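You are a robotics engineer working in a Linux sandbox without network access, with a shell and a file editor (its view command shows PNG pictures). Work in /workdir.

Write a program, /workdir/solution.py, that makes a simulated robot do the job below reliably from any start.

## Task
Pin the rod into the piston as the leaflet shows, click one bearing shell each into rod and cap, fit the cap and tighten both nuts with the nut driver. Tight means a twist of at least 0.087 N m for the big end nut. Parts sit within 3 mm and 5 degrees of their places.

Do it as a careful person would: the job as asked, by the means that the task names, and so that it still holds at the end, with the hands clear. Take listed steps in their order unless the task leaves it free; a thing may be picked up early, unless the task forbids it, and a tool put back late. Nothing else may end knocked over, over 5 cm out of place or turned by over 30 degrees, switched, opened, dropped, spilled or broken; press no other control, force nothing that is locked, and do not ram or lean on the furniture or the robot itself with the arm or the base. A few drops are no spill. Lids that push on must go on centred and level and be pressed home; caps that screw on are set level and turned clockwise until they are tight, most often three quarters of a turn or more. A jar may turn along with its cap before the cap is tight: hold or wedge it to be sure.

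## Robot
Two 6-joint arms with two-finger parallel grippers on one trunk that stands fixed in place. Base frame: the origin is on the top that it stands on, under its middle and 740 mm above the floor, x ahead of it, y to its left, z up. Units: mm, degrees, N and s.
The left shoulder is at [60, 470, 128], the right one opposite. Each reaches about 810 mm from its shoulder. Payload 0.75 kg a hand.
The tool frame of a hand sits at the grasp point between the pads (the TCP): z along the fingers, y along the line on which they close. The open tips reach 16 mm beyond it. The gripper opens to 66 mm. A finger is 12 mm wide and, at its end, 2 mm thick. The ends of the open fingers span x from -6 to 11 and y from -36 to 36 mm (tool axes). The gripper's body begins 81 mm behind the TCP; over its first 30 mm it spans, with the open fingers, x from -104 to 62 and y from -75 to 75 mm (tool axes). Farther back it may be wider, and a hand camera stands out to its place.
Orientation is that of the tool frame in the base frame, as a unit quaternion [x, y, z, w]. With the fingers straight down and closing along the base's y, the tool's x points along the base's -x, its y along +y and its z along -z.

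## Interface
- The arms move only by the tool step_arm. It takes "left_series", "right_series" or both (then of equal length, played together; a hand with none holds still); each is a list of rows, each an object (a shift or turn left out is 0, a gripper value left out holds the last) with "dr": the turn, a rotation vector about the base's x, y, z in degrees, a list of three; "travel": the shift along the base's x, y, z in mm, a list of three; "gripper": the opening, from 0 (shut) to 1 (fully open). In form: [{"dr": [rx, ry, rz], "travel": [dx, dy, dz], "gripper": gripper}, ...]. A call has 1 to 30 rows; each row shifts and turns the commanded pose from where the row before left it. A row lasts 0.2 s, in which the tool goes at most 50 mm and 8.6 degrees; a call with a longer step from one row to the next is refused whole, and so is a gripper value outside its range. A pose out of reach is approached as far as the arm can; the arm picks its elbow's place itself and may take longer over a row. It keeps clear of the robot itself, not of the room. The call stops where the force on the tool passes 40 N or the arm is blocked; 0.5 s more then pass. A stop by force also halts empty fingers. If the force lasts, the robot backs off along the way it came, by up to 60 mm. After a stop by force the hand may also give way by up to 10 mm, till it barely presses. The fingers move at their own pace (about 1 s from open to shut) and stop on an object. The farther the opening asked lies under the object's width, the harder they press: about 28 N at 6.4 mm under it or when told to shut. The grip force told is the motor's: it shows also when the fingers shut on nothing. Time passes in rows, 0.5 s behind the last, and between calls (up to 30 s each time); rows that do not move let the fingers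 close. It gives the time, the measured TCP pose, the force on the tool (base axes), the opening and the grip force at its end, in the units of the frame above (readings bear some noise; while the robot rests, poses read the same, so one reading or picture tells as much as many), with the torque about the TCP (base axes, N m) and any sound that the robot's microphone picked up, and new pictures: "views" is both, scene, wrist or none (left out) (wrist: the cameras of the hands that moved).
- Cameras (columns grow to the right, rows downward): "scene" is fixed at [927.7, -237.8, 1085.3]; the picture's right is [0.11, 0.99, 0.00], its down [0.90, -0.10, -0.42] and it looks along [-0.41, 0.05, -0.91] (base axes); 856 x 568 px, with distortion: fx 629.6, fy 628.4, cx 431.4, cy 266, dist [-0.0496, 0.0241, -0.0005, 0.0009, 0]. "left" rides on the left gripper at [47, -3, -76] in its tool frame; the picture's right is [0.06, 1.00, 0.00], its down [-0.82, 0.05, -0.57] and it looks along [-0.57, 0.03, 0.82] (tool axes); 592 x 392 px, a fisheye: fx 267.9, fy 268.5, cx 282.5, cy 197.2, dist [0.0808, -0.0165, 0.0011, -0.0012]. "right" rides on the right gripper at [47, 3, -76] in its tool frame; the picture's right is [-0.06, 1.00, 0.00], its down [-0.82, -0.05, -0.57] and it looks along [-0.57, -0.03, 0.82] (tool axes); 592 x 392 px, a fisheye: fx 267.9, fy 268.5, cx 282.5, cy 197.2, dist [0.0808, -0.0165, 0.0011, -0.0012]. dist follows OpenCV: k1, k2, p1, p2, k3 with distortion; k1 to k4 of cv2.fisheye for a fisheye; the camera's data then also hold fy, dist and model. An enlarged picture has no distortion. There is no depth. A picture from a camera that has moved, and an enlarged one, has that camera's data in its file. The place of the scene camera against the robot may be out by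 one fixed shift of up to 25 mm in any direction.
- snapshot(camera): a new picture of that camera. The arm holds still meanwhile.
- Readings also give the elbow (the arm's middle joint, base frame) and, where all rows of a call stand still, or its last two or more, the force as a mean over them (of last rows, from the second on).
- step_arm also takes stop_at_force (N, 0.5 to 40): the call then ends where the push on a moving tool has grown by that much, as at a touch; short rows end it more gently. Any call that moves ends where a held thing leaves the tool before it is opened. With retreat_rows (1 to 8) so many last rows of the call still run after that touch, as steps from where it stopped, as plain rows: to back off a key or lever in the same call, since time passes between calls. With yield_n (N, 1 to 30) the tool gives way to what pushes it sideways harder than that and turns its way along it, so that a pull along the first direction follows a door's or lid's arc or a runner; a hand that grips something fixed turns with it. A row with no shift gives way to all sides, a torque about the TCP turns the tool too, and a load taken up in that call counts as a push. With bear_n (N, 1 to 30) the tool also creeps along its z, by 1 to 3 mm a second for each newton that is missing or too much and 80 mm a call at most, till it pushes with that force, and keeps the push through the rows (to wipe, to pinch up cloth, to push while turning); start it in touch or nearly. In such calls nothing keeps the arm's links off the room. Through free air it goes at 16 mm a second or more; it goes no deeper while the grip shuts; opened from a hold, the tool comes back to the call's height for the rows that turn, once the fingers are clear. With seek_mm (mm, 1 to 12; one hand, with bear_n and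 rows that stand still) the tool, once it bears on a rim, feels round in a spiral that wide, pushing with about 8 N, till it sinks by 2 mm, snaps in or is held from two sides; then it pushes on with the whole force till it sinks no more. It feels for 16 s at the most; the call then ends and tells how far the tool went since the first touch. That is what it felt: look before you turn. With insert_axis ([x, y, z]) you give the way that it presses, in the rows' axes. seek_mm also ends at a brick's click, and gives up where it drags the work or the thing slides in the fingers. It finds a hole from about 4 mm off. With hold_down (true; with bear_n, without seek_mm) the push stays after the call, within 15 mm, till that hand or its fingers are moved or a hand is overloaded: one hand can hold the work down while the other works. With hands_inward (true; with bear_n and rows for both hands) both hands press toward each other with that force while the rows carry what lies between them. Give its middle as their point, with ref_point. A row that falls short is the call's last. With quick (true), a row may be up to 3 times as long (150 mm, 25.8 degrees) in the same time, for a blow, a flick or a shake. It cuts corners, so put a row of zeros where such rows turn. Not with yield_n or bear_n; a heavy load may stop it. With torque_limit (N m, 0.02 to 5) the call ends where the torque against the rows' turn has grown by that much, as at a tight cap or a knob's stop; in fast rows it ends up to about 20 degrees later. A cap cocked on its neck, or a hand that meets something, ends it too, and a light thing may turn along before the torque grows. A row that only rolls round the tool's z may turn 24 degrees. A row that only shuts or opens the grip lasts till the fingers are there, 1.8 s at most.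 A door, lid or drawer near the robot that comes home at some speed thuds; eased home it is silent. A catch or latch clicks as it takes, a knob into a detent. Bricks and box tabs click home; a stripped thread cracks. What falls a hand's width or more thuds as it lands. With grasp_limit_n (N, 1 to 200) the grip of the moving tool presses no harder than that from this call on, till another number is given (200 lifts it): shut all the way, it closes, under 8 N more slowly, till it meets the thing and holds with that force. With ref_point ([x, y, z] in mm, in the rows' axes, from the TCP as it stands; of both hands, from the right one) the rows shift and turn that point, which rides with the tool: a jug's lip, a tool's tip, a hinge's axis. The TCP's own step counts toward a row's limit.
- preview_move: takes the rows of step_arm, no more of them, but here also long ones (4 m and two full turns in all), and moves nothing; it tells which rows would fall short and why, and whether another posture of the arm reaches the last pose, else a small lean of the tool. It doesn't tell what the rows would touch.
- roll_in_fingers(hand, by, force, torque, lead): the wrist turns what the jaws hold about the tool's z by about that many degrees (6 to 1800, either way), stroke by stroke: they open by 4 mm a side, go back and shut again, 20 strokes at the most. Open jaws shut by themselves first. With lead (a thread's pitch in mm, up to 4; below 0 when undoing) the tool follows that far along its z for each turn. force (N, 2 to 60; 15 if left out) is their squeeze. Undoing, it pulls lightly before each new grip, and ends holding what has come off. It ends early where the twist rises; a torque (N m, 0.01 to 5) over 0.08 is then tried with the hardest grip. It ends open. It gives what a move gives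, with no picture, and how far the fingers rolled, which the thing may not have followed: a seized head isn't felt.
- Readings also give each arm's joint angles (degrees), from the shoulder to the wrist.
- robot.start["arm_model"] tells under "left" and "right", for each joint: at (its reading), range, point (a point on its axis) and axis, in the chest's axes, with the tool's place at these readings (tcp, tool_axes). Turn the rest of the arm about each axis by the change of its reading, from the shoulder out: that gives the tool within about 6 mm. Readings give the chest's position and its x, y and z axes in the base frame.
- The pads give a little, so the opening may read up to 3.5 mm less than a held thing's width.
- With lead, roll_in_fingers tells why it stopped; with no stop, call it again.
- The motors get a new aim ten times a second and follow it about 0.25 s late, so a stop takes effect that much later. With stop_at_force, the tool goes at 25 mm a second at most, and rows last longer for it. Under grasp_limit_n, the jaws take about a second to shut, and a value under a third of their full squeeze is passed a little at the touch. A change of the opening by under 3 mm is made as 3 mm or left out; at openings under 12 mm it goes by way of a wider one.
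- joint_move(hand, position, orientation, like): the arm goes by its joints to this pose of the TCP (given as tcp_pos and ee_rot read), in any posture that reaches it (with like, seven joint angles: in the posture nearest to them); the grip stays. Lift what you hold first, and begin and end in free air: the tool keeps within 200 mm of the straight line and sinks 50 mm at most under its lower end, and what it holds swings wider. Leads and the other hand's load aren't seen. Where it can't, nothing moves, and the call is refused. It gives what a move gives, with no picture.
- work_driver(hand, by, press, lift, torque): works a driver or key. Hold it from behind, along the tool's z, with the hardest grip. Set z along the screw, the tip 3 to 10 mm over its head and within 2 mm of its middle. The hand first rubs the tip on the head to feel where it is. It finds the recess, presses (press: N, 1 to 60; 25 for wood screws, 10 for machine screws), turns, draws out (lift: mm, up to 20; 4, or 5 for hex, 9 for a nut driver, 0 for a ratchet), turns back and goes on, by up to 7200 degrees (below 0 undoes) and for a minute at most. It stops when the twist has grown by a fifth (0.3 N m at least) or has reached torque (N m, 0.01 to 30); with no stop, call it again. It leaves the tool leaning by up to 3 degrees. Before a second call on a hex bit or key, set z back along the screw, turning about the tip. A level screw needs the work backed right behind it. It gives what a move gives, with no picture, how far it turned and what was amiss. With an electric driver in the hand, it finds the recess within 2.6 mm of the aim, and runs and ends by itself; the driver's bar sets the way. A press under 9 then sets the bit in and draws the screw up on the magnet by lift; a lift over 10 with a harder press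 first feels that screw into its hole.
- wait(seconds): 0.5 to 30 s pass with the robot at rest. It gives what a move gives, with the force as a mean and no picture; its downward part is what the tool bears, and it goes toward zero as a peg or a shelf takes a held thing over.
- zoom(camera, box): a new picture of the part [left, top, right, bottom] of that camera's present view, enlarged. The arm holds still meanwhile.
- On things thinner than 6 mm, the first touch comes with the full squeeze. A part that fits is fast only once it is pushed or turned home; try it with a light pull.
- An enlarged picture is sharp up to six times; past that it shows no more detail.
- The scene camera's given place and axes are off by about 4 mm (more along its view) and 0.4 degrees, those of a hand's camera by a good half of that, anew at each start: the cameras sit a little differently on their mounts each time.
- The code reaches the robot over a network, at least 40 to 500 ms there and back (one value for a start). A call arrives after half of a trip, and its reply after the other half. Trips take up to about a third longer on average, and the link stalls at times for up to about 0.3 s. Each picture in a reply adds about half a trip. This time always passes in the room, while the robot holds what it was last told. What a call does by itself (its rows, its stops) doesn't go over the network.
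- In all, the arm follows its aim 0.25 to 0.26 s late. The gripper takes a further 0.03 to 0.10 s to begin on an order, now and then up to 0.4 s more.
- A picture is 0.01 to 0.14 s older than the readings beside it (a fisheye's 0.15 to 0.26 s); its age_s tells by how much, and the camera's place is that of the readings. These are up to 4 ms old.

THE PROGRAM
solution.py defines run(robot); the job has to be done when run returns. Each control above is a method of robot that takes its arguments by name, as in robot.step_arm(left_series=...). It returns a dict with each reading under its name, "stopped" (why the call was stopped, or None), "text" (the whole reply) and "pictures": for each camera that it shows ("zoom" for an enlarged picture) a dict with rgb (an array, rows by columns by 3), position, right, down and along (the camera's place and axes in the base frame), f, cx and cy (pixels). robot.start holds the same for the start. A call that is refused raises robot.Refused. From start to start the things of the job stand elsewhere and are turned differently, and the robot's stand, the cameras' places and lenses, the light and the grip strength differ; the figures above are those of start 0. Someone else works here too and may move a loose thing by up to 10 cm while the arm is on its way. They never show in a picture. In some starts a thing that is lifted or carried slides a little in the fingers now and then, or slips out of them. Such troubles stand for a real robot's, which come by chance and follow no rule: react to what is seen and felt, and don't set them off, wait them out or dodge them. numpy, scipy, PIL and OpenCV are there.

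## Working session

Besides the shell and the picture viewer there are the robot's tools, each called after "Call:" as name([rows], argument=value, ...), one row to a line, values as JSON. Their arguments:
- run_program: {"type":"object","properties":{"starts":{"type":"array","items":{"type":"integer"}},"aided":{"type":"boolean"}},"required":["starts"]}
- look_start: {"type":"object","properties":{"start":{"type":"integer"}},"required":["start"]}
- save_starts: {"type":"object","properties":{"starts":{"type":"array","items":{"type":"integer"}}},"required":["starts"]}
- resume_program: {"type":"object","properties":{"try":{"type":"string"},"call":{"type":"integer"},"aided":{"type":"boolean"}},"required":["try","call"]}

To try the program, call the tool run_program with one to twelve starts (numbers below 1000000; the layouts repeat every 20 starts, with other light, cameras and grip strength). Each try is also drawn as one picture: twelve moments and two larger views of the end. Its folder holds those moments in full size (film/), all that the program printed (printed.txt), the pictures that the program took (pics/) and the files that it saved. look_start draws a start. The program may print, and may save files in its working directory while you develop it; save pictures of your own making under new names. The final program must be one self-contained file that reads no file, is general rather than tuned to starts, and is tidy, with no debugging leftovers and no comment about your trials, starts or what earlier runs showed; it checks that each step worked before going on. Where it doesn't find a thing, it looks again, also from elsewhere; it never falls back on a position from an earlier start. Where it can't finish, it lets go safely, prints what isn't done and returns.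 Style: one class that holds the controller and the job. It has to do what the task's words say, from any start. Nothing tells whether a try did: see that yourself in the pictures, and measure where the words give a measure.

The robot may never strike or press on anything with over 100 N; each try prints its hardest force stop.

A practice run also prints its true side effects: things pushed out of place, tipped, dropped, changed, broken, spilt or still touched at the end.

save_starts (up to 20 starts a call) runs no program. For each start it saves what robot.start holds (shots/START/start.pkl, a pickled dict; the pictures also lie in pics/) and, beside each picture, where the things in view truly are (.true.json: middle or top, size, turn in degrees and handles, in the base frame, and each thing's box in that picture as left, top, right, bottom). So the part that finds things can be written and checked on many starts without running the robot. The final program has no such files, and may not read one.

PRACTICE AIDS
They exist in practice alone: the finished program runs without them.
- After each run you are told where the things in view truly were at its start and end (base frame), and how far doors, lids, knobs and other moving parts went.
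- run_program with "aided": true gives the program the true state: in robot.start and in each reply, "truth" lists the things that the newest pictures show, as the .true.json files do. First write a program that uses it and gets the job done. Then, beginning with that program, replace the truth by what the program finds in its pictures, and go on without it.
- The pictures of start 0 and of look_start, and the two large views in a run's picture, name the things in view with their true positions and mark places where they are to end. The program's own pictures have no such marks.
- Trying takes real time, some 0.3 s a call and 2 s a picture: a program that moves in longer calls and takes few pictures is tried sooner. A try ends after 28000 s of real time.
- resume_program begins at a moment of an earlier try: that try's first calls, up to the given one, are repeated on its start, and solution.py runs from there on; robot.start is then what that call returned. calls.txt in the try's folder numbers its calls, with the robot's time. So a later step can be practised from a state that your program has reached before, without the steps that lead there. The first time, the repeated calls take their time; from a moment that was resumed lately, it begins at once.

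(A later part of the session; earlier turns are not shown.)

```bash
cd /workdir; sed -n 381,720p src/e_job.py
```

```text
        for name in set(map(self.root, names)):
            self.unsettle(name, spread(0.06, 0.06))
        result = self.match(views, names, marks, 6)
        if result.share > least:
            self.learn(result)
        return [name for name in names if result.match.get(name, (0, 0))[0] <= least]

    def rediscover(self, views, name, poses, doubt, parent=None, least=0.66):
        """Tries these poses for a thing, and takes the best if it shows as it should."""
        things, known, found = dict(self.things), self.doubt.copy(), []
        for T in poses:
            self.put(name, T, doubt(T), parent)
            found.append((self.match(views, [name], ("board",), 1), T))
        found = [(result, T) for result, T in found if result.share > least]
        if found:
            result, T = max(found, key=lambda pair: pair[0].share * np.sqrt(pair[0].match[name][1]))
            self.put(name, T, doubt(T), parent)
            self.learn(result)
            self.unsettle(name, doubt(T) / 4)
        else:
            self.things, self.doubt = things, known
        return bool(found)

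    def find_in_hand(self, name):
        """Looks for a thing that has slid or turned between the pads."""
        side, held = self.things[name].parent, self.things[name].pose
        view = self.view(side, apply(self.things[side].pose, box_points(np.array([(-45, 45, -35, 35, -15, 45)]), 99)))
        plane, slides = pose(PAD - 4 * Z, (90, 0, 0)), np.arange(-20, 21, 1.0)
        found = search_plane(view.picture, inv(plane) @ self.things[side + " camera"].pose, self.models[name].shape,
                             inv(plane) @ held, slides, slides, np.arange(-60, 61, 3), 2, 12,
                             [(self.things[side].shape, inv(plane))])
        return self.rediscover([view], name, [held] + [plane @ T for T, _ in found], lambda T: between_pads(T, 2), side)

    def look(self, cameras, names, points=None, marks=("board",), turns=()):
        """Takes enlarged pictures of the named things and learns where they are; tells whether they were there.

        The first of them may also have turned about its z by one of the turns.
        """
        if self.looked:
            self.take_in(self.robot.wait(seconds=0.5))
        self.looked = True
        points = np.concatenate([self.corners(name) for name in names]) if points is None else points
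        views = [self.view(camera, points) for camera in cameras]
        self.find_turn(views, names, marks, turns)
        astray = self.recognise(views, names, marks)
        if not astray:
            return True
        self.follow_board()
        for name in set(map(self.root, astray)):
            if self.things[name].parent in SIDES:
                self.find_in_hand(name)
            else:
                self.unsettle(name, spread(1.2, 1.5))
        self.find_turn(views, names, marks, turns)
        return not self.recognise(views, names, marks)

    def find_turn(self, views, names, marks, turns):
        """Gives the first of the named things that one of the turns about its z which suits the views best."""
        thing, scores = self.things[names[0]], {}
        T = thing.pose
        for turn in turns:
            thing.pose = T @ spin(2, turn)
            scores[turn] = self.match(views, names, marks, 1).score
        thing.pose = T @ spin(2, max(scores, key=scores.get, default=0))

    def search(self, view, name, place, reach):
        """Looks in a view for a part that rests on the board or the table within reach of a place."""
        camera, shape, step = self.where(view.carrier), self.models[name].shape, reach / 22
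        xs, ys = place[:2, None] + np.arange(-22, 23) * step
        tolerance = int(np.clip(round(0.5 * step * view.picture["f"] / norm(camera[:3, 3] - place)), 1, 6))
        found = []
        for ground in {ground_at((x, y)) for x in xs[::11] for y in ys[::11]}:
            for rest, period in RESTS[name.split()[0]]:
                size = np.linalg.norm(apply(rest, shape.points)[:, :2], axis=1).max()
                yaws = np.arange(0, period, np.clip(np.degrees(step / size), 3, 10))
                found += [(score, T) for T, score in search_plane(view.picture, camera, shape, pose(ground * Z) @ rest,
                                                                  xs, ys, yaws, tolerance, 4) if ground_at(T[:3, 3]) == ground]

        def doubt(T):
            C = carried(pose(turn=turn_of(T)))
            return C @ spread((step + 0.7, step + 0.7, 0.2), (0.3, 0.3, 5)) @ C.T

        return self.rediscover([view], name, [T for _, T in sorted(found, key=lambda pair: -pair[0])[:8]], doubt, least=0.7)

    # ------------------------------------------------------------ moving

    def play(self, side, commands, gaps=(), **options):
        """Sends commanded postures as rows, some with a new gap; returns the last reply, early if a call was stopped."""
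        arm, rows, gaps = self.arms[side], [], dict(gaps)
        for k, T in enumerate(tool_pose(side, np.array(commands))):
            travel, turn = T[:3, 3] - arm.command[:3, 3], turn_of(T @ inv(arm.command))
            count = int(max(norm(travel) / 48, norm(turn) / 8.3) / (3 if options.get("quick") else 1)) + 1
            travel, turn = np.round(travel / count, 1), np.round(turn / count, 2)
            still = norm(travel) < 0.15 and norm(turn) < 0.025
            rows += [{} if still else {"travel": travel.tolist(), "dr": turn.tolist()} for _ in range(count)]
            if gaps.get(k) is not None:
                rows[-count]["gripper"] = float(np.clip(gaps[k] / 66, 0, 1))
            if not still:
                arm.command = pose(arm.command[:3, 3] + count * travel, turn_of(pose(turn=count * turn) @ arm.command))
        for part in np.array_split(rows, -(-len(rows) // 30)):
            reply = self.take_in(self.robot.step_arm(**{side + "_series": list(part)}, **options))
            if reply["stopped"]:
                arm.command = tool_pose(side, arm.posture)
                break
        return reply

    def holding(self, side, posture):
        """The command that just holds the arm and its load in a posture."""
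        command = posture - sag(posture) + self.arms[side].bias
        for name, (weight, height) in LOADS.items():
            if self.holder(name) == side:
                middle = apply(inv(self.things[side].pose) @ self.where(name), height * Z)
                command += give(side, posture, weight * tool_pose(side, posture)[2, :3], middle)
        return command

    def commands(self, side, way):
        """The commands that bring the joints to these postures in turn, in spite of their sag and friction."""
        arm = self.arms[side]
        moves = np.diff(np.r_[[arm.posture], way], axis=0)
        rest = np.array([self.holding(side, posture) for posture in way])
        return rest + np.sign(moves) * (slack(way, moves) + arm.play)

    def adapt(self, side, aim, moves):
        """Learns about sag and friction from how near a move through free air came to its aim."""
        arm, back = self.arms[side], np.linalg.inv(jacobian(side, aim))
        noise = back @ MOVE_NOISE @ back.T + np.diag(np.where(np.abs(moves) > 0.5 * LEAST_MOVES, 0.02, 0.15) ** 2)
        rows = np.c_[np.eye(6), np.diag(np.sign(moves))]
        gain = np.linalg.solve(rows @ arm.friction_doubt @ rows.T + noise, rows @ arm.friction_doubt).T
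        step = gain @ (aim - arm.posture).clip(-1, 1)
        arm.bias, arm.play = arm.bias + step[:6], arm.play + step[6:]
        arm.friction_doubt = arm.friction_doubt - gain @ rows @ arm.friction_doubt + 0.03 * FRICTION_DOUBT

    def follow(self, side, corners, step, **options):
        """Goes through these postures at about step mm a row, easing in and out."""
        corners = np.array([self.arms[side].posture, *corners])
        lengths = np.r_[0, np.cumsum(np.linalg.norm(np.diff(corners, axis=0) * LEVERS, axis=1))]
        share = eased(lengths[-1] / step * 1.3)
        way = np.array([np.interp(share * lengths[-1], lengths, joint) for joint in corners.T]).T
        return self.play(side, self.commands(side, way), **options)

    def command(self, side, posture):
        """Gives the joints a new command close to the last; this is more exact than rows are."""
        arm, T = self.arms[side], tool_pose(side, posture)
        if joint_room(posture) > 0:
            try:
                like = np.insert(posture * JOINT_SIGNS[side], 2, 0).tolist()
                reply = self.take_in(self.robot.joint_move(hand=side, position=T[:3, 3].tolist(), like=like,
                                                           orientation=Rotation.from_matrix(T[:3, :3]).as_quat().tolist()))
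                arm.command = tool_pose(side, arm.posture) if reply["stopped"] else T
                return reply
            except self.robot.Refused:
                pass
        return self.play(side, np.linspace(posture_for(side, arm.command), posture, 3)[1:], yield_n=30)

    def move(self, side, goal, push=None):
        """A short, straight move of the tool to a pose, through free air or with a push (N) on what it meets."""
        aim = self.posture(side, goal)
        moves = aim - self.arms[side].posture
        lead = 0 if push is None else give(side, aim, push @ goal[:3, :3])
        reply = self.command(side, self.commands(side, aim[None])[0] + lead)
        if push is None and not reply["stopped"]:
            self.adapt(side, aim, moves)
        return reply

    def glide(self, side, goal, step=12, push=None):
        """Goes straight to a pose in short moves, which keep closer to the line than a long one does."""
        start = self.things[side].pose
        twist = twist_of(inv(start) @ goal).reshape(2, 3)
        count = int(norm(twist[0]) / step) + 1
        for k in range(count):
            self.move(side, start @ pose(*twist * (k + 1) / count), push)

    def shove(self, side, goal, way, force, most, step=2.5):
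        """Pushes on along a way to a pose, harder while that sticks; returns how far the tool stayed behind."""
        def behind():
            return (goal - self.things[side].pose)[:3, 3] @ way

        while behind() > 0.8 and force <= most:
            rest = max(behind() - step, 0)
            self.move(side, pose(-rest * way) @ goal, force * way)
            force = max(force + np.clip(0.7 * (behind() - rest), -1, 2), 0)
        return behind()

    def widest_arc(self, sides, centre, tools, gap, without):
        """The longest clockwise stroke round the z of a centre: the hand, its first pose on the centre and the angle."""
        turns, arcs = spin(2, np.arange(0, -360, -5)), []
        for side, T in itertools.product(sides, tools):
            poses = centre @ turns @ T
            cost, postures = self.strain(side, poses, gap, without), self.posture(side, poses)
            good = (cost < 3.5) & (np.abs(postures - np.roll(postures, 1, 0)).max(1) < 25)
            for k in np.nonzero(good)[0]:
                count = int(np.cumprod(np.roll(good, -k)[:25]).sum())
                arcs.append((count - np.roll(cost, -k)[:count].mean(), side, turns[k] @ T, 5.0 * (count - 1)))
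        if not arcs:
            raise Unfinished("no hand has room to turn there")
        return max(arcs, key=lambda arc: arc[0])[1:]

    def orbit(self, side, centre, T, angle, step):
        """The postures in which the tool swings clockwise round a stud, from its pose T on that, following the thread."""
        turns = eased(abs(angle) / step) * angle
        return self.posture(side, np.array([centre @ screwed(turn) @ T for turn in turns]))

    def stroke(self, side, centre, T, angle, force, wide):
        """Shuts the fingers, swings them round a stud, opens them and swings back; returns their gap while shut."""
        way = self.orbit(side, centre, T, angle, 17)
        way = np.r_[way, way[-2::-1], [self.posture(side, centre @ T)]]
        out, back = np.split(self.commands(side, way), 2)
        arm = self.arms[side]
        self.play(side, [posture_for(side, arm.command), *out], {0: 20}, quick=True, grasp_limit_n=force)
        gap = arm.gap
        self.play(side, [posture_for(side, arm.command), *back], {0: wide}, quick=True, grasp_limit_n=200)
        return gap

    def bear(self, side, push=0 * Z, point=PAD):
        """Lets the arm rest where it is, or push from there with a point of the tool."""
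        arm = self.arms[side]
        lead = give(side, arm.posture, push @ self.things[side].pose[:3, :3], point)
        return self.command(side, self.holding(side, arm.posture) + lead)

    def miss(self, side, goal, points):
        """How far these points of the tool are, in the world, from where they are at the goal."""
        return apply(self.things[side].pose, points) - apply(goal, points)

    def settle(self, side, goal, way, tolerance=0.5, points=FINGERTIPS, tries=5):
        """Comes to a pose along a way, again and again till the points lie close to their places across that way."""
        arm, way = self.arms[side], unit(way)
        for attempt in range(tries):
            aim = self.posture(side, goal)
            moves = aim - self.posture(side, pose(-3 * way) @ goal)
            moves = np.where(moves < 0, -1, 1) * np.maximum(np.abs(moves), LEAST_MOVES)
            if attempt or (goal - self.things[side].pose)[:3, 3] @ way < 5:
                self.move(side, self.true_pose(side, aim - moves))
            self.move(side, goal)
            miss = self.miss(side, goal, points)
            miss = np.linalg.norm(miss - 0.6 * np.outer(miss @ way, way), axis=1).max()
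            if miss < tolerance * (1 + 0.12 * attempt):
                break
        return miss

    def fingers(self, side, gap, force=200):
        """Opens or shuts the fingers; returns their gap."""
        self.take_in(self.robot.step_arm(**{side + "_series": [{"gripper": float(np.clip(gap / 66, 0, 1))}]},
                                         grasp_limit_n=force))
        return self.arms[side].gap

    # ------------------------------------------------------------ keeping clear

    def surroundings(self, side, without=()):
        """The boxes that this arm has to keep out of."""
        other, base = OTHER[side], self.arms[side].base
        placed = [(self.where(name), self.models[name].boxes) for name in self.things if name in self.models
                  and self.holder(name) != side and not set(without) & set(lineage(self.things, name))]
        placed += [(base, ROOM_BOXES), (base @ pose(SHOULDERS[other]), FOOT_BOXES)]
        if "ground" not in without:
            placed.append((np.eye(4), GROUND_BOXES))
        if other not in without:
            placed += self.arm_boxes(other, self.arms[other].posture)
        return obstacles(placed)

    def arm_boxes(self, side, posture):
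        arm = self.arms[side]
        placed = [(arm.base @ T, boxes) for T, boxes in zip(links(side, posture + arm.offsets), ARM_BOXES)]
        return placed + [(self.true_pose(side, posture), hand_boxes(arm.gap))]

    def travel(self, side, goal, gap=None, margin=20, **options):
        """Goes to a pose or a posture through free air."""
        arm, boxes = self.arms[side], self.surroundings(side)
        bodies = [(np.eye(4), hand_body(round(width))) for width in {arm.gap, arm.gap if gap is None else gap}]
        bodies += [(inv(self.things[side].pose) @ self.where(name), bundled(box_points(self.models[name].boxes, 9), 0.0))
                   for name in PARTS if name in self.things and self.holder(name) == side]

        def room(postures):
            tools = self.true_pose(side, postures)
            return np.min([arm_clearance(side, postures + arm.offsets, arm.base, boxes, margin + 1)]
                          + [clearance(tools @ T, body, boxes, margin + 1) for T, body in bodies], 0)

        goal = goal if goal.ndim == 1 else self.posture(side, goal)
        path = room(goal[None])[0] > 0.5 and joint_room(goal) > 0 and (
            plan_path(arm.posture, goal, room, margin) or plan_path(arm.posture, goal, room, margin / 3))
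        if not path:
            raise Unfinished(f"there is no free way for the {side} arm")
        if self.follow(side, path[1:], 45, gaps={0: gap}, **options)["stopped"]:
            raise Unfinished(f"the {side} arm met something on its way")

    def park(self, side):
        if norm(self.arms[side].posture - PARKING[side]) > 5:
            self.travel(side, PARKING[side], margin=30)

    def strain(self, side, poses, gap, without=(), want=3, limit=60):
        """How awkward each pose of the tool is: near the end of a joint's range, or near something."""
        arm, boxes = self.arms[side], self.surroundings(side, (OTHER[side], *without))
        postures = self.posture(side, poses)
        room = joint_room(postures)
        cost = short_of(room, 30, 30) + short_of(room, 9, 5) + short_of(room, 1, 0.15) + short_of(poses[:, 2, 0], 0, 1)
        near = cost < limit
        if near.any():
            cost[near] += short_of(clearance(poses[near], hand_body(gap), boxes, want), want, want / 3.75)
            near = cost < limit
        if near.any():
            cost[near] += short_of(arm_clearance(side, postures[near] + arm.offsets, arm.base, boxes, 18), 18, 6)
        return cost

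    def viewpoint(self, side, spot, distance, swing=0, roll=0):
        """A pose from which a hand's camera sees a spot, and how awkward it is."""
        dice, out = np.random.default_rng(1), spot - apply(self.arms[side].base, SHOULDERS[side])
        heading = np.degrees(np.arctan2(out[1], out[0])) + swing + dice.normal(0, 12, 200)
        poses = hand_poses(spot, dice.uniform(15, 60, 200), heading, roll) @ pose((distance / 3, 0, -distance))
        cost = self.strain(side, poses, 66) + short_of(clearance(poses, hand_body(66), self.surroundings(side), 45), 45, 8)
        return poses[cost.argmin()], cost.min()

    def look_over(self, spot, distance):
        """Brings a free hand's camera to where it sees a spot; returns the hand, or None if neither gets there."""
        choices = [(*self.viewpoint(side, spot, distance, swing), side)
                   for side in SIDES if not self.load(side) for swing in (0, -40, 40)]
        T, cost, side = min(choices, key=lambda choice: choice[1])
        if cost < 30:
            self.park(OTHER[side])
            self.travel(side, T, gap=66, margin=30)
            self.take_in(self.robot.wait(seconds=0.5))
            return side

    def calibrate(self, side):
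        """Learns how the arm's readings are off, from a few views of the board."""
        spot = np.array([-20, 60 if side == "left" else -60, 70])
        for distance, swing, roll in ((230, 0, 0), (200, 35, 30), (170, -35, -30), (150, 0, 0)):
            self.travel(side, self.viewpoint(side, spot, distance, swing, roll)[0], margin=35)
            view = self.view(side)
            self.recognise([view], (), ("board", *HOMES))
            self.spot_nuts(view)
        self.park(side)
```

```bash
cd /workdir; cat src/f_steps.py
```

```text
    # ------------------------------------------------------------ taking and handing on

    def grip_costs(self, side, name, grip, places, way):
        """How awkward each grip is with the thing at each of the places, and shifted along its way from there."""
        poses = (np.array(places)[:, None] @ grip.poses).reshape(-1, 4, 4)
        cost = np.tile(grip.costs, len(places))
        for T, gap, want, weight in ((poses, grip.gap, 3, 1), (backed(poses, 40), grip.gap, 7, 0.6),
                                     *((pose(shift) @ poses, grip.width, 5, 0.6) for shift in way)):
            near = cost < 60
            cost[near] += weight * self.strain(side, T[near], round(gap), [name], want)
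            cost[~near] += 20
        return cost.reshape(len(places), -1)

    def grasp(self, side, name, grip, T):
        """Comes up to a thing, looks at it and shuts the fingers on it; T is the tool's pose in the thing's frame."""
        self.travel(side, backed(self.where(name) @ T, 40), gap=grip.gap)
        self.arms[side].grip = grip
        self.expect(name, self.look([side], [name]) or self.look([side, "scene"], [name]))
        self.move(side, backed(self.where(name) @ T, 16))
        self.look([side], [name])
        goal = self.where(name) @ T
        if grip.gap - grip.width < 10:
            self.settle(side, backed(goal, 11), goal[:3, 2], 0.8)
            self.move(side, backed(goal, 6))
        self.settle(side, goal, goal[:3, 2], 0.8)
        if abs(self.fingers(side, 0, grip.force) - grip.width + 1.5) > 2.8:
            self.unsettle(name, spread(1.5, 2))
            raise Unfinished(f"the fingers missed the {name}")
        pads = pose(PAD - grip.depth * Z)
        slip = twist_of(inv(goal @ pads) @ self.things[side].pose @ pads) * [1, 0, 1, 0.5, 1, 0]
        held = inv(T @ pads @ pose(*slip.reshape(2, 3)) @ inv(pads))
        self.put(name, held, between_pads(held), side)
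        self.reweigh(side)

    def expect(self, name, seen):
        """Breaks a step off if a thing was not seen where it should be."""
        if not seen:
            self.miss_thing(name, "is not where it should be")

    def reweigh(self, side):
        """Notes that the arm will sag differently now that it has taken or left a thing."""
        arm = self.arms[side]
        arm.friction_doubt = arm.friction_doubt + FRICTION_DOUBT

    def loosened(self, name):
        """Notes that a held thing may have shifted between the pads."""
        self.unsettle(name, between_pads(self.things[name].pose))

    def let_go(self, name, doubt, place=None, parent=None):
        """Lets go of a thing, which stays where it is or settles at a place on its new parent."""
        side = self.holder(name)
        if place is None:
            place = inv(self.where(parent)) @ self.where(name)
        self.put(name, place, doubt, parent)
        self.draw_back(side)

    def draw_back(self, side):
        """Opens the fingers and backs away along them."""
        self.bear(side)
        self.fingers(side, self.arms[side].grip.gap)
        self.reweigh(side)
        self.move(side, backed(self.things[side].pose, 35))
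        self.arms[side].grip = None

    def tool_for(self, name, T):
        """The pose of the tool that brings a held thing to this pose."""
        return T @ inv(self.where(name)) @ self.things[self.holder(name)].pose

    def hand_over(self, name, grip, costs):
        """Passes a thing in the air to the other hand, which takes it by a grip that costs little."""
        giver, dice, lean = self.holder(name), np.random.default_rng(0), self.handling[name].lean
        taker, held = OTHER[giver], inv(self.things[name].pose)
        costs = costs + clash(self.arms[giver].grip, held[None], grip, grip.poses)[0]
        choices = []
        for k in np.argsort(costs)[:6]:
            places = (spin(2, dice.uniform(0, 360, 2000)) @ spin(1, dice.uniform(0, lean, 2000))
                      @ spin(2, dice.uniform(0, 360, 2000)))
            places[:, :3, 3] = dice.uniform((330, -120, 260), (520, 120, 430), (2000, 3))
            places = self.arms[giver].base @ places
            ends = [(giver, places @ held), (taker, places @ grip.poses[k]), (taker, backed(places @ grip.poses[k], 40))]
            postures = np.array([self.posture(side, T) for side, T in ends])
            cost = short_of(joint_room(postures), 25, 10).sum(0)
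            cost += np.linalg.norm((postures[0] - self.arms[giver].posture) * LEVERS, axis=1) / 700
            good = np.argsort(cost)[:40]
            cost = costs[k] + cost[good] + sum(self.strain(side, T[good], 66, [name]) for side, T in ends)
            choices += [(c + self.crowding(taker, *postures[:, n]), k, places[n]) for c, n in sorted(zip(cost, good))[:10]]
        _, k, place = min(choices, key=lambda choice: choice[0])
        self.travel(giver, place @ held, margin=25)
        self.bear(giver)
        self.grasp(taker, name, grip, grip.poses[k])
        self.draw_back(giver)
        self.park(giver)
        self.expect(name, self.look([taker], [name]) or self.look([taker, "scene"], [name]))
        return k

    def crowding(self, side, others, *postures):
        """How near an arm in these postures comes to the other arm in its posture, the two hands apart."""
        arm, boxes = self.arms[side], self.arm_boxes(OTHER[side], others)
        room = np.minimum(arm_clearance(side, np.array(postures) + arm.offsets, arm.base, obstacles(boxes), 40),
                          clearance(self.true_pose(side, np.array(postures)), hand_body(66), obstacles(boxes[:2]), 40))
        return short_of(room, 40, 10).sum()

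    def free_spots(self, name, upright):
        """Poses in which a held thing could be put down on the board, and how awkward each is."""
        side, dice = self.holder(name), np.random.default_rng(0)
        spots = spin(2, dice.uniform(0, 360, 3000)) @ upright
        spots[:, :3, 3] += dice.uniform((-128, -298, BOARD_TOP), (88, 298, BOARD_TOP), (3000, 3))
        body = bundled(box_points(self.models[name].boxes, 9), 0.0)
        cost = short_of(clearance(spots, body, self.surroundings(side, (OTHER[side], "ground")), 25), 25, 3)
        spots, cost = spots[cost < 12], cost[cost < 12]
        held = only(self.arms[side].grip, inv(self.things[name].pose)[None], [0.0])
        cost += self.grip_costs(side, name, held, spots, [25 * Z])[:, 0]
        good = np.argsort(cost)[:200]
        return spots[good], cost[good]

    def put_down(self, name, spot, upright):
        """Lowers a held thing onto the board and lets go of it."""
        side = self.holder(name)
        self.travel(side, self.tool_for(name, pose(25 * Z) @ spot))
        self.look([side], [name])
        for height in (7, -1):
            self.advance(name, pose(height * Z) @ spot, -Z)
        C = carried(pose(turn=turn_of(spot)))
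        place = flattened(self.where(name) @ inv(upright)) @ pose(BOARD_TOP * Z) @ upright
        self.let_go(name, C @ spread((1, 1, 0.3), (0.3, 0.3, 2)) @ C.T, place)

    def stand_and_retake(self, name, taker, grip, costs):
        """Stands a held thing on the board and takes it again, by a grip that costs little."""
        upright, few = self.handling[name].upright, np.argsort(costs)[:6]
        spots, cost = self.free_spots(name, upright)
        cost = cost[:, None] + self.grip_costs(taker, name, only(grip, grip.poses[few], costs[few]), spots, [25 * Z])
        if cost.min() > 60:
            raise Unfinished(f"there is no place to stand the {name}")
        i, k = np.unravel_index(cost.argmin(), cost.shape)
        self.put_down(name, spots[i], upright)
        self.park(OTHER[taker])
        self.grasp(taker, name, grip, grip.poses[few[k]])
        self.lift(name, [25 * Z])
        return few[k]

    def lift(self, name, way):
        """Lifts a thing that the fingers have just taken by these shifts, and sees how they hold it."""
        side = self.holder(name)
        start = self.things[side].pose
        self.move(side, pose(5 * unit(way[0])) @ start, 0 * Z)
        for shift in way:
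            self.glide(side, pose(shift) @ start, 14)
        self.loosened(name)
        self.expect(name, self.look([side], [name]) or self.look([side, "scene"], [name]))

    def choose(self, name, lift, places, before):
        """The easiest way to get a thing to one of the places: which hand takes it how, and what placing it costs.

        The shifts of lift lead it off its place, those of before off the new one.
        """
        how, holder, choices = self.handling[name], self.holder(name), []
        final, relays = list(itertools.product(SIDES, how.final)), list(itertools.product(SIDES, how.relays))
        if holder:
            grip = self.arms[holder].grip
            relays = [(holder, only(grip, inv(self.things[name].pose)[None], np.zeros(1)))]
            final += relays * any(grip is kind for kind in how.final)
        taking = {(side, id(grip)): grip for side, grip in (relays if holder else final + relays)}
        taking = {key: grip.costs if holder else self.grip_costs(key[0], name, grip, [self.where(name)], lift)[0]
                  for key, grip in taking.items()}
        for side, grip in final:
            placing = self.grip_costs(side, name, grip, places, before)
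            options = [("direct", side, grip, placing.min(0))] * ((side, id(grip)) in taking)
            for taker, relay in relays:
                if how.upright is not None:
                    options.append(("stand", taker, relay, placing.min() + (8 if taker == side else 12)))
                elif taker != side:
                    i, j = np.argsort(taking[taker, id(relay)])[:24], np.argsort(placing.min(0))[:24]
                    passing = np.full(len(relay.poses), np.inf)
                    passing[i] = (placing.min(0)[j] + clash(relay, relay.poses[i], grip, grip.poses[j])).min(1) + 5
                    options.append(("pass", taker, relay, passing))
            for way, taker, first, cost in options:
                cost = cost + taking[taker, id(first)]
                choices.append(Record(way=way, taker=taker, first=first, number=cost.argmin(), cost=cost.min(), side=side,
                                      last=grip, placing=placing))
        return min(choices, key=lambda choice: choice.cost)

    def fetch(self, name, lift, places, before):
        """Gets a thing into a hand that can bring it to one of the places; returns the hand and the place's number."""
        if name in self.lost:
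            self.locate(name)
        plan = self.choose(name, lift, places, before)
        if plan.cost > 60:
            raise Unfinished(f"no hand can bring the {name} to its place")
        k = plan.number
        self.park(OTHER[plan.taker])
        if not self.holder(name):
            self.grasp(plan.taker, name, plan.first, plan.first.poses[k])
            self.lift(name, lift)
        if plan.way == "stand":
            k = self.stand_and_retake(name, plan.side, plan.last, plan.placing.min(0))
        elif plan.way == "pass":
            k = self.hand_over(name, plan.last, plan.placing.min(0))
        return plan.side, plan.placing[:, k].argmin()

    def locate(self, name):
        """Finds a part that is not where it was, or whose place is known only roughly."""
        if self.holder(name):
            found = self.find_in_hand(name)
        elif name in NUTS:
            found = any(self.inspect(name, place) for place in self.nut_places(name))
        else:
            found = self.look(["scene"], [name])
        if not found:
            raise Unfinished(f"the {name} is not to be found")
        self.lost.discard(name)

    def inspect(self, name, place):
        """Looks for a small part from close by."""
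        side = self.look_over(place, 80)
        box = box_points(np.array([(-30, 30, -30, 30, 0, 15)]), 999)
        return side and self.search(self.view(side, place + box), name, place, 16)

    def nut_places(self, name):
        """The places where a nut may be: where it was, and then wherever brass shows in ever more views."""
        others = [other for other in NUTS if other != name and other in self.things]
        if name in self.things:
            place = self.where(name)[:3, 3]
            yield np.r_[place[:2], ground_at(place)]
        for side in SIDES:
            self.park(side)
        yield from self.nut_spots(self.view("scene"), others)[:3]
        for y, x in itertools.product((-90, 90, -260, 260), (-130, 90)):
            side = self.look_over(np.array([x, y, BOARD_TOP]), 190)
            yield from self.nut_spots(self.view(side), others)[:2] if side else ()

    def bring(self, name, T, way, points, tolerance=0.5):
        """Settles a held thing at a pose, so that these points of it lie true across the way."""
        return self.settle(self.holder(name), self.tool_for(name, T), way, tolerance, apply(self.things[name].pose, points))

    def advance(self, name, T, way, force=0):
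        """Moves a held thing straight on to a pose; returns how far it stayed behind along the way."""
        self.move(self.holder(name), self.tool_for(name, T), force * way)
        return (T - self.where(name))[:3, 3] @ way

    def feed(self, name, places, way, forces):
        """Moves a held thing on through these poses, pushing harder where it sticks; tells whether it came through."""
        forces = list(forces)
        for T in places:
            while self.advance(name, T, way, forces[0]) > 1.9:
                del forces[0]
                if not forces:
                    return False
        return True

    def handier(self, costs, poses):
        """The hand and the pose that cost least, given the costs of the poses for each hand; parks the other hand."""
        side = min(SIDES, key=lambda side: costs[side].min() + 2 * (norm(self.arms[side].posture - PARKING[side]) < 5))
        self.park(OTHER[side])
        return side, poses[costs[side].argmin()]

    def point_at(self, name, point, tilts):
        """Brings the shut fingertips of the handier arm over a point of a thing; returns the arm and its pose on the thing."""
        poses = pokes(apply(self.where(name), point), -Z, tilts, range(0, 360, 15)).poses
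        side, T = self.handier({side: self.strain(side, pose(4 * Z) @ poses, 0, want=4)
                                + self.strain(side, pose(25 * Z) @ poses, 0, want=12) for side in SIDES}, poses)
        self.travel(side, pose(25 * Z) @ T, gap=0)
        return side, inv(self.where(name)) @ T
```

```bash
cd /workdir; cat src/g_leaflet.py
```

```text
    # ------------------------------------------------------------ the steps of the leaflet

    def check(self, holds, complaint):
        if not holds:
            raise Unfinished(complaint)

    def turn_piston(self):
        """Turns the piston round in its fixture, so that the open end of its bore faces the robot."""
        seat, way = HALVES[1], [20 * Z, 56 * Z - 54 * X]
        side, _ = self.fetch("piston", way if norm(self.where("piston")[:2, 3]) < 20 else [25 * Z], [seat], way)
        self.travel(side, self.tool_for("piston", pose(way[1]) @ seat))
        self.look([side], ["piston"])
        self.glide(side, self.tool_for("piston", pose(24 * Z) @ seat))
        for _ in range(5):
            self.look([side, "scene"], ["piston"])
            self.bring("piston", pose(16.5 * Z) @ seat, -Z, [(0, 20, 15), (0, -20, 15)], 0.5)
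            if all(self.advance("piston", pose(height * Z) @ seat, -Z) < 2.5 for height in (11, 5, -1)):
                break
            self.advance("piston", pose(22 * Z) @ seat, Z)
            self.loosened("piston")
        else:
            raise Unfinished("the piston does not go into its fixture")
        self.let_go("piston", spread((0.6, 0.6, 0.4), (0.4, 0.4, 2)), seat)
        self.expect("piston", self.look([side, "scene"], ["piston"]))
        shift, turn = self.offset("piston", seat)
        self.check(norm(shift) < 2.5 and norm(turn) < 4, "the piston does not sit in its fixture")

    def rod_seat(self):
        """Where the rod belongs: its small end at the piston's bore and its big end between the fixture's posts."""
        bore = apply(self.where("piston"), PIN_HEIGHT * Z)
        up = unit((PIN_HEIGHT + ROD_LENGTH) * Z - bore)
        across = unit(np.cross(up, 2 * X - self.where("piston")[:3, 0]))
        return frame(bore + ROD_LENGTH * up, np.cross(across, up), across, up)

    def rod_offset(self):
        """How far the rod's small end lies from the middle of the piston's bore, in the piston's axes."""
        return apply(inv(self.where("piston")) @ self.where("rod"), -ROD_LENGTH * Z) - PIN_HEIGHT * Z

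    def set_rod(self):
        """Stands the rod in the piston, its small end between the bosses."""
        small_end = [(0, 8, -133), (0, -8, -133)]
        side, k = self.fetch("rod", [42 * Z], self.rod_seat() @ HALVES, [42 * Z])

        def above(height):
            return pose(height * Z) @ self.rod_seat() @ HALVES[k]

        self.travel(side, self.tool_for("rod", above(44)))
        for _ in range(5):
            self.look([side, "scene"], ["rod", "piston"])
            self.bring("rod", above(35), -Z, small_end)
            if all(self.advance("rod", above(height), -Z) < 2.5 for height in (27, 19, 12, 5)):
                break
            self.advance("rod", above(40), Z)
            self.loosened("rod")
        else:
            raise Unfinished("the rod does not go into the piston")
        for attempt in range(5):
            self.look([side], ["rod", "piston"])
            self.bring("rod", above(2), -Z, small_end, 0.4)
            self.advance("rod", above(-1.5), -Z)
            self.bear(side)
            self.look([side], ["rod", "piston"])
            if abs(self.rod_offset()[1]) < 0.6 or attempt == 4:
                break
            self.advance("rod", above(5), Z)
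        self.let_go("rod", spread(0.5, 0.4))
        self.expect("rod", self.look([side, "scene"], ["rod", "piston"]))
        self.check(norm(self.rod_offset()[1:]) < 1.8, "the rod's small end is off the piston's bore")

    def insert_pin(self):
        """Slides the pin through the near boss and the rod."""
        rolls, before = pose(PIN_HEIGHT * Z) @ spin(0, range(0, 360, 5)), [-46 * X, 10 * Z - 52 * X]
        side, k = self.fetch("pin", [25 * Z], self.where("piston") @ pose(15 * X) @ rolls, before)

        def out_by(distance):
            return self.where("piston") @ pose(distance * X) @ rolls[k]

        self.travel(side, self.tool_for("pin", pose(before[1]) @ out_by(15)))
        for _ in range(6):
            self.look([side, "scene"], ["pin", "piston", "rod"])
            self.move(side, self.tool_for("pin", out_by(62)))
            self.look([side], ["pin", "piston"])
            self.bring("pin", out_by(58.5), X, [-28 * X])
            if self.feed("pin", [out_by(d) for d in (56, 53.5, 50)], X, (0, 1, 3)):
                if self.feed("pin", [out_by(d) for d in (45, 41, 37, 33, 27, 21, 15)], X, (0, 2, 4, 6, 8)):
                    break
            self.glide(side, self.tool_for("pin", out_by(64)), 6)
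            self.loosened("pin")
            self.jolt(0.5, 0.1)
        else:
            raise Unfinished("the pin does not go into its bore")
        out = self.offset("pin", out_by(0))[0, 0]
        self.let_go("pin", spread((3, 0.1, 0.1), 0.1), pose(out * X) @ rolls[k], "piston")

    def push_pin(self):
        """Pushes the pin home with the shut fingertips."""
        tips = pokes((27, 0, PIN_HEIGHT - 1), -X, range(34, 56, 4), range(160, 201, 10))
        side, T = self.handier({side: self.grip_costs(side, "piston", tips, [self.where("piston")], [-24 * X])[0]
                                for side in SIDES}, tips.poses)
        self.fingers(side, 0)
        self.travel(side, self.where("piston") @ pose((self.things["pin"].pose[0, 3] + 10) * X) @ T)
        for attempt in range(5):
            seen = self.look([side], ["pin", "piston"])
            out = self.things["pin"].pose[0, 3]
            if attempt and seen and out < 1.4:
                return
            self.settle(side, self.where("piston") @ pose((max(out, 0) + 2) * X) @ T, X, 0.8)
            out = self.shove(side, self.where("piston") @ T, X, 3, 11)
            self.bear(side)
            self.move(side, self.where("piston") @ pose((out + 13) * X) @ T)
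            self.put("pin", pose((out + 0.7, 0, PIN_HEIGHT)), spread((2, 0.1, 0.1), 0.1), "piston")
            self.unsettle("piston", spread((0.5, 0.5, 0.05), (0.1, 0.1, 1)))
            self.jolt(0.5, 0.1)
        raise Unfinished("the pin does not go home")

    def rattle_rod(self, kept):
        """Notes that the pinned rod, and the cap on it, may have shifted in their play; kept is what is still known."""
        self.rattle("rod", pose(SPLIT_FACE * Z), spread((0.9, 0.9, 0.15), (0.4, 0.4, 0.8)), kept)
        if self.things["cap"].parent == "rod":
            self.rattle("cap", pose(0.2 * Z) @ spin(0, 180), spread((0.25, 0.25, 0.3), (0.4, 0.2, 0.3)), kept)

    def fit_shell(self, name, host):
        """Clicks a bearing shell into the rod or the cap."""
        if host == "rod":
            self.rattle_rod(0.3)
        if self.things[name].parent != host or not self.lies_in(name, 2.5, 7):
            self.lay_shell(name, host)
            self.check(self.lies_in(name, 2.5, 7), f"the {name} lies askew in the {host}")
        clicked = self.press_shell(name, host)
        self.check(self.lies_in(name, 2.5, 4.5) if clicked else self.lies_in(name, 0.5, 2),
                   f"the {name} does not click into the {host}")
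        self.rattle(name, np.eye(4), spread(0.15, 0.3), 0.3)

    def lies_in(self, name, shift, turn):
        """Whether a shell lies so near its place in its bore."""
        offsets = np.array([self.offset(name, self.where(self.things[name].parent) @ T) for T in HALVES])
        return (np.linalg.norm(offsets, axis=2) < [shift, turn]).all(1).any()

    def lay_shell(self, name, host):
        side, k = self.fetch(name, [25 * Z], self.where(host) @ pose(6 * Z) @ HALVES, [36 * Z])

        def above(height):
            return self.where(host) @ pose(height * Z) @ HALVES[k]

        self.travel(side, self.tool_for(name, above(42)))
        self.look([side, "scene"], [name, host])
        self.glide(side, self.tool_for(name, above(20)))
        self.expect(name, self.look([side], [name, host]) or self.look([side, "scene"], [name]))
        self.bring(name, above(12), -Z, [(0, 20, -10), (0, -20, -10)])
        self.advance(name, above(6), -Z)
        self.let_go(name, spread((1, 0.2, 0.5), (4, 1, 1)), pose(0.6 * Z) @ HALVES[k], host)
        self.expect(name, self.look([side, "scene"], [name, host]))

    def press_shell(self, name, host):
        """Presses a shell down into its bore, harder and harder; tells whether it clicked."""
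        side, T = self.point_at(host, (0, 0, -SHELL_BORE), range(15, 61, 5))
        self.look([side], [host])
        self.settle(side, pose(3 * Z) @ self.where(host) @ T, -Z, 0.8)
        clicks = self.clicks
        for force in (0, 8, 14, 19, 24, 29):
            if self.move(side, pose(-1 * Z) @ self.where(host) @ T, -force * Z)["stopped"] or self.clicks > clicks:
                break
        self.bear(side)
        self.move(side, pose(20 * Z) @ self.where(host) @ T)
        self.unsettle(name, spread(0.6, 1.5))
        self.unsettle(host, spread((0.5, 0.5, 0.1), 0.3))
        self.jolt(0.5, 0.1)
        self.expect(name, self.look([side, "scene"], [name, host]))
        return self.clicks > clicks

    def fit_cap(self):
        """Turns the cap over and lowers it over the studs."""
        seats, holes = spin(0, 180) @ HALVES, [(0, STUD_Y, 0), (0, -STUD_Y, 0)]
        on_studs = self.things["cap"].parent == "rod"
        side, k = self.fetch("cap", [(40 if on_studs else 30) * Z], self.where("rod") @ pose(5 * Z) @ seats, [35 * Z])

        def above(height):
            return self.where("rod") @ pose(height * Z) @ seats[k]

        def height():
            return apply(inv(self.where("rod")) @ self.where("cap"), holes)[:, 2].max()

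        self.travel(side, self.tool_for("cap", above(STUD_TOP + 18)))
        for _ in range(6):
            self.rattle_rod(0.7)
            self.look([side, "scene"], ["cap", "rod"])
            self.move(side, self.tool_for("cap", above(STUD_TOP + 8)))
            self.look([side], ["cap", "rod"])
            self.bring("cap", above(STUD_TOP + 2), -Z, holes, 0.45)
            self.advance("cap", above(STUD_TOP - 5), -Z)
            self.loosened("cap")
            if self.look([side, "scene"], ["cap", "rod"]) and height() < STUD_TOP - 2.5:
                break
            self.advance("cap", above(STUD_TOP + 8), Z)
            self.loosened("cap")
        else:
            raise Unfinished("the cap does not go over the studs")
        self.feed("cap", [above(height) for height in (20, 14, 8, 1)], -Z, (0, 2, 4))
        self.let_go("cap", spread((0.3, 0.3, 2), (1, 0.5, 0.5)), seats[k], "rod")
        self.expect("cap", self.look([side, "scene"], ["cap", "rod"]))
        self.check(height() < 2.5, "the cap does not sit on the rod")

    def stud(self, end, height=0):
        """The frame on the stud at the rod's end towards y (end 1) or away from it (-1), so far above the split face."""
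        T = self.where("rod")
        return T @ spin(2, 180 * (T[0, 0] < 0)) @ pose((0, end * STUD_Y, height))

    def height(self, name):
        """How far above the rod's split face a thing is."""
        return self.offset(name, self.where("rod"))[0, 2]

    def on_stud(self, name, end, height, doubt):
        """Notes that a thing stands upright on a stud, turned as it is."""
        yaw = flattened(inv(self.stud(end)) @ self.where(name))[:3, :3]
        self.put(name, inv(self.where("rod")) @ self.stud(end, height) @ frame(0 * Z, *yaw.T), doubt, "rod")

    def look_at_stud(self, cameras, end, names, kept=0.7, turns=()):
        """Looks at the named things on or over a stud."""
        self.rattle_rod(kept)
        box = box_points(np.array([(-20, 20, -22, 22, -5, 125 if "driver" in names else 46)]), 999)
        return self.look(cameras, [*names, "cap"], apply(self.stud(end) @ pose(-8 * end * Y), box), ("board", "rod"), turns)

    def start_nut(self, name, end):
        """Sets a nut on a stud and gives it its first part of a turn with the fingers."""
        if name in self.things and self.things[name].parent == "rod":
            side = self.look_over(self.stud(end, STUD_TOP)[:3, 3], 70)
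            if self.look_at_stud([side, "scene"] if side else ["scene"], end, [name], 0, (0, -20, 20)):
                return
        if name not in self.things or not self.holder(name):
            self.lost.add(name)
        side, _ = self.fetch(name, [20 * Z], self.stud(end, STUD_TOP) @ spin(2, range(0, 60, 10)), [15 * Z])
        _, T, angle = self.widest_arc([side], self.stud(end, STUD_TOP), [inv(self.things[name].pose)], 18, ["rod"])
        yaw = flattened(T @ self.things[name].pose)[:3, :3]

        def above(height):
            return self.stud(end, STUD_TOP + height) @ frame(0 * Z, *yaw.T) @ spin(2, -0.15 * angle)

        self.travel(side, self.tool_for(name, above(14)))
        self.look_at_stud([side], end, [name])
        for _ in range(6):
            self.move(side, self.tool_for(name, above(6)))
            self.expect(name, self.look_at_stud([side, "scene"], end, [name]))
            self.bring(name, above(2.5), -Z, [(0, 0, 0)], 0.45)
            self.advance(name, above(-2), -Z)
            self.loosened(name)
            seen = self.look_at_stud([side, "scene"], end, [name])
            shift = self.offset(name, above(0))[0]
            if seen and shift[2] < -0.3 and norm(shift[:2]) < 1.5:
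                break
        else:
            raise Unfinished(f"the {name} does not take to its stud")
        T = inv(self.stud(end)) @ self.tool_for(name, above(-1.5))
        self.play(side, self.commands(side, self.orbit(side, self.stud(end), T, 0.8 * angle, 4.5)))
        self.on_stud(name, end, STUD_TOP - 1.2, spread((0.1, 0.1, 0.4), (0.2, 0.2, 5)))
        self.draw_back(side)
        self.expect(name, self.look_at_stud([side, "scene"], end, [name], 0.3, (0, -20, 20)))

    def fetch_driver(self, places):
        """Takes the driver out of its holder or off a nut."""
        on_nut = self.things["driver"].parent == "rod"
        return self.fetch("driver", [(18 if on_nut else 38) * Z], places, [15 * Z])

    def seat_driver(self, name, end):
        """Stands the driver on a nut."""
        sockets = spin(2, 30) @ SIXTHS
        side, k = self.fetch_driver(self.where(name) @ sockets)

        def above(height):
            return self.where(name) @ pose((NUT_HEIGHT + height) * Z) @ sockets[k]

        def sinks(depth):
            self.advance("driver", above(-depth), -Z)
            self.loosened("driver")
            seen = self.look_at_stud([side, "scene"], end, ["driver"])
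            return seen and self.offset("driver", above(-depth))[0, 2] < 2.6

        self.travel(side, self.tool_for("driver", above(13)))
        self.look_at_stud([side, "scene"], end, ["driver"], 0.3)
        for _ in range(8):
            self.move(side, self.tool_for("driver", above(5)))
            self.unsettle(name, spread((0.05, 0.05, 0.1), (0, 0, 4)))
            self.look_at_stud([side, "scene"], end, [name, "driver"], 0.7, (0, -20, 20))
            self.bring("driver", above(1.8), -Z, [(0, 0, 0)], 0.35)
            if sinks(4.5) and sinks(SOCKET_DEPTH + 1):
                break
        else:
            self.move(side, self.tool_for("driver", above(13)))
            raise Unfinished(f"the driver does not go onto the {name}")
        self.on_stud("driver", end, self.height(name) + NUT_HEIGHT - SOCKET_DEPTH, spread((0.15, 0.15, 0.4), (0.3, 0.3, 3)))
        self.draw_back(side)

    def tighten(self, name, end):
        """Turns the driver on a nut, stroke by stroke, till the nut sits on the cap and the handle slips in the fingers.

        The squeeze of the fingers sets the twist at which it slips.
        """
        if "driver" in self.lost or self.holder("driver") or norm(self.offset("driver", self.stud(end))[0, :2]) > 5:
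            self.seat_driver(name, end)
        tools = hand_poses((0, 0, 55), range(50, 71, 5), 0, 0, 9)
        side, T, arc = self.widest_arc(SIDES, self.stud(end, CAP_BOSS + 4), tools, 44, ["driver"])
        self.park(OTHER[side])

        def centre():
            return self.stud(end, self.height("driver"))

        def turn(angle, count):
            """Makes so many strokes; returns by how much the driver stayed behind them, up to a sixth of a turn."""
            for _ in range(count):
                self.expect("driver", self.stroke(side, centre(), T, angle, TWIST_GRIP, 44) > 24)
                self.things["driver"].pose = self.things["driver"].pose @ screwed(angle)
            expected = self.where("driver")
            self.on_stud("driver", end, self.height("driver"), spread((0.15, 0.15, 0.15 + 0.05 * count), (0.3, 0.3, 7)))
            self.jolt(0.6, 0.1)
            self.expect("driver", self.look_at_stud([side, "scene"], end, ["driver"], 0.5, (0, 20, 40) * bool(count)))
            return (self.offset("driver", expected)[1, 2] + 10) % 60 - 10

        self.travel(side, backed(centre() @ T, 35), gap=44)
        self.arms[side].grip = self.handling["driver"].final[0]
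        turn(0, 0)
        self.glide(side, centre() @ T)
        stalls = 0
        for _ in range(30):
            left = (self.height("driver") + SOCKET_DEPTH - NUT_HEIGHT - CAP_BOSS) / PITCH * 360
            if left > arc + 90 and not stalls:
                stalls = int(turn(arc, int(np.clip((left - 90) / arc, 1, 4))) > 20)
            else:
                stalls = stalls + 1 if turn(min(arc, 40), 1) > min(arc, 40) / 2 else 0
            if stalls == 2:
                break
        self.draw_back(side)
        self.check(stalls == 2 and left < 500, f"the {name} does not get tight")
        self.put(name, self.things["driver"].pose @ pose((SOCKET_DEPTH - NUT_HEIGHT) * Z, 30 * Z), spread(0.15, (0.2, 0.2, 4)), "rod")

    def stow_driver(self):
        """Puts the driver back into its holder."""
        seats = pose(HOMES["driver"]) @ spin(2, range(0, 360, 15))
        side, k = self.fetch_driver(pose(5 * Z) @ seats)

        def above(height):
            return pose(height * Z) @ seats[k]

        self.travel(side, self.tool_for("driver", above(HOLDER_DEPTH + 14)))
        for _ in range(5):
            self.look([side, "scene"], ["driver"])
            self.move(side, self.tool_for("driver", above(HOLDER_DEPTH + 6)))
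            self.look([side], ["driver"])
            self.bring("driver", above(HOLDER_DEPTH + 2), -Z, [(0, 0, 0)])
            if all(self.advance("driver", above(height), -Z) < 2.6 for height in (25, 17, 9, 1)):
                break
            self.glide(side, self.tool_for("driver", above(HOLDER_DEPTH + 8)))
            self.loosened("driver")
        else:
            raise Unfinished("the driver does not go into its holder")
        self.let_go("driver", HOME_DOUBTS["driver"], seats[k])
        self.expect("driver", self.look([side, "scene"], ["driver"]))

    # ------------------------------------------------------------ the whole job

    def prepare(self):
        """Finds the board, the leaflet and the nuts, and learns how the arms and their cameras are off."""
        view = self.view("scene")
        self.find_board(view)
        self.find_leaflet(view)
        self.spot_nuts(view)
        for side in SIDES:
            self.find_mount(side, self.robot.start["pictures"][side])
            self.park(side)
        for side in SIDES:
            self.calibrate(side)

    def steps(self):
        """What has to be done, in the leaflet's order."""
        yield "finding the parts", self.prepare
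        yield "turning the piston's open side to the robot", self.turn_piston
        yield "setting the rod into the piston", self.set_rod
        yield "putting the pin in", self.insert_pin
        yield "pushing the pin home", self.push_pin
        yield "clicking a shell into the rod", functools.partial(self.fit_shell, "shell 2", "rod")
        yield "clicking a shell into the cap", functools.partial(self.fit_shell, "shell 1", "cap")
        yield "fitting the cap", self.fit_cap
        nuts = sorted(NUTS, key=lambda name: -self.where(name)[1, 3] if name in self.things else 0)
        for step, text in ((self.start_nut, "starting"), (self.tighten, "tightening")):
            for name, end in zip(nuts, (1, -1)):
                yield f"{text} the {name}", functools.partial(step, name, end)
        yield "putting the driver back", self.stow_driver

    def recover(self):
        """Frees the hands after a mishap, and sees whether the board or the leaflet has moved."""
        for side, arm in self.arms.items():
            self.bear(side)
            if arm.grip and not self.load(side):
                self.draw_back(side)
        if "leaflet" in self.things:
            for side in SIDES:
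                if not self.load(side):
                    self.park(side)
            self.follow_board()
            self.find_leaflet(self.view("scene"))

    def withdraw(self):
        """Puts down what the hands still hold, and takes them clear."""
        for side in SIDES:
            name = self.load(side)
            if name:
                upright = pose(turn=turn_of(self.where(name)))
                upright[2, 3] = -apply(upright, box_points(self.models[name].boxes, 999))[:, 2].min()
                self.put_down(name, self.free_spots(name, upright)[0][0], upright)
            self.park(side)

    def attempt(self, step, tries):
        """Does a step, and again after a mishap; returns what went wrong in the end, or None."""
        trouble = None
        for _ in range(tries):
            try:
                if trouble:
                    self.recover()
                return step()
            except (Unfinished, self.robot.Refused) as error:
                trouble = str(error) or "a call was refused"
                print(f"Trouble: {trouble}.")
        return trouble

    def run(self):
        steps = self.steps()
        for text, step in steps:
            if self.attempt(step, 4):
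                print("Not done:", ", ".join([text] + [text for text, _ in steps]) + ".")
                break
        else:
            print("The rod is pinned into the piston, both shells and the cap are in, and both nuts are tight.")
        if self.attempt(self.withdraw, 2):
            print("The hands could not be taken clear.")


def run(robot):
    PistonJob(robot).run()
```

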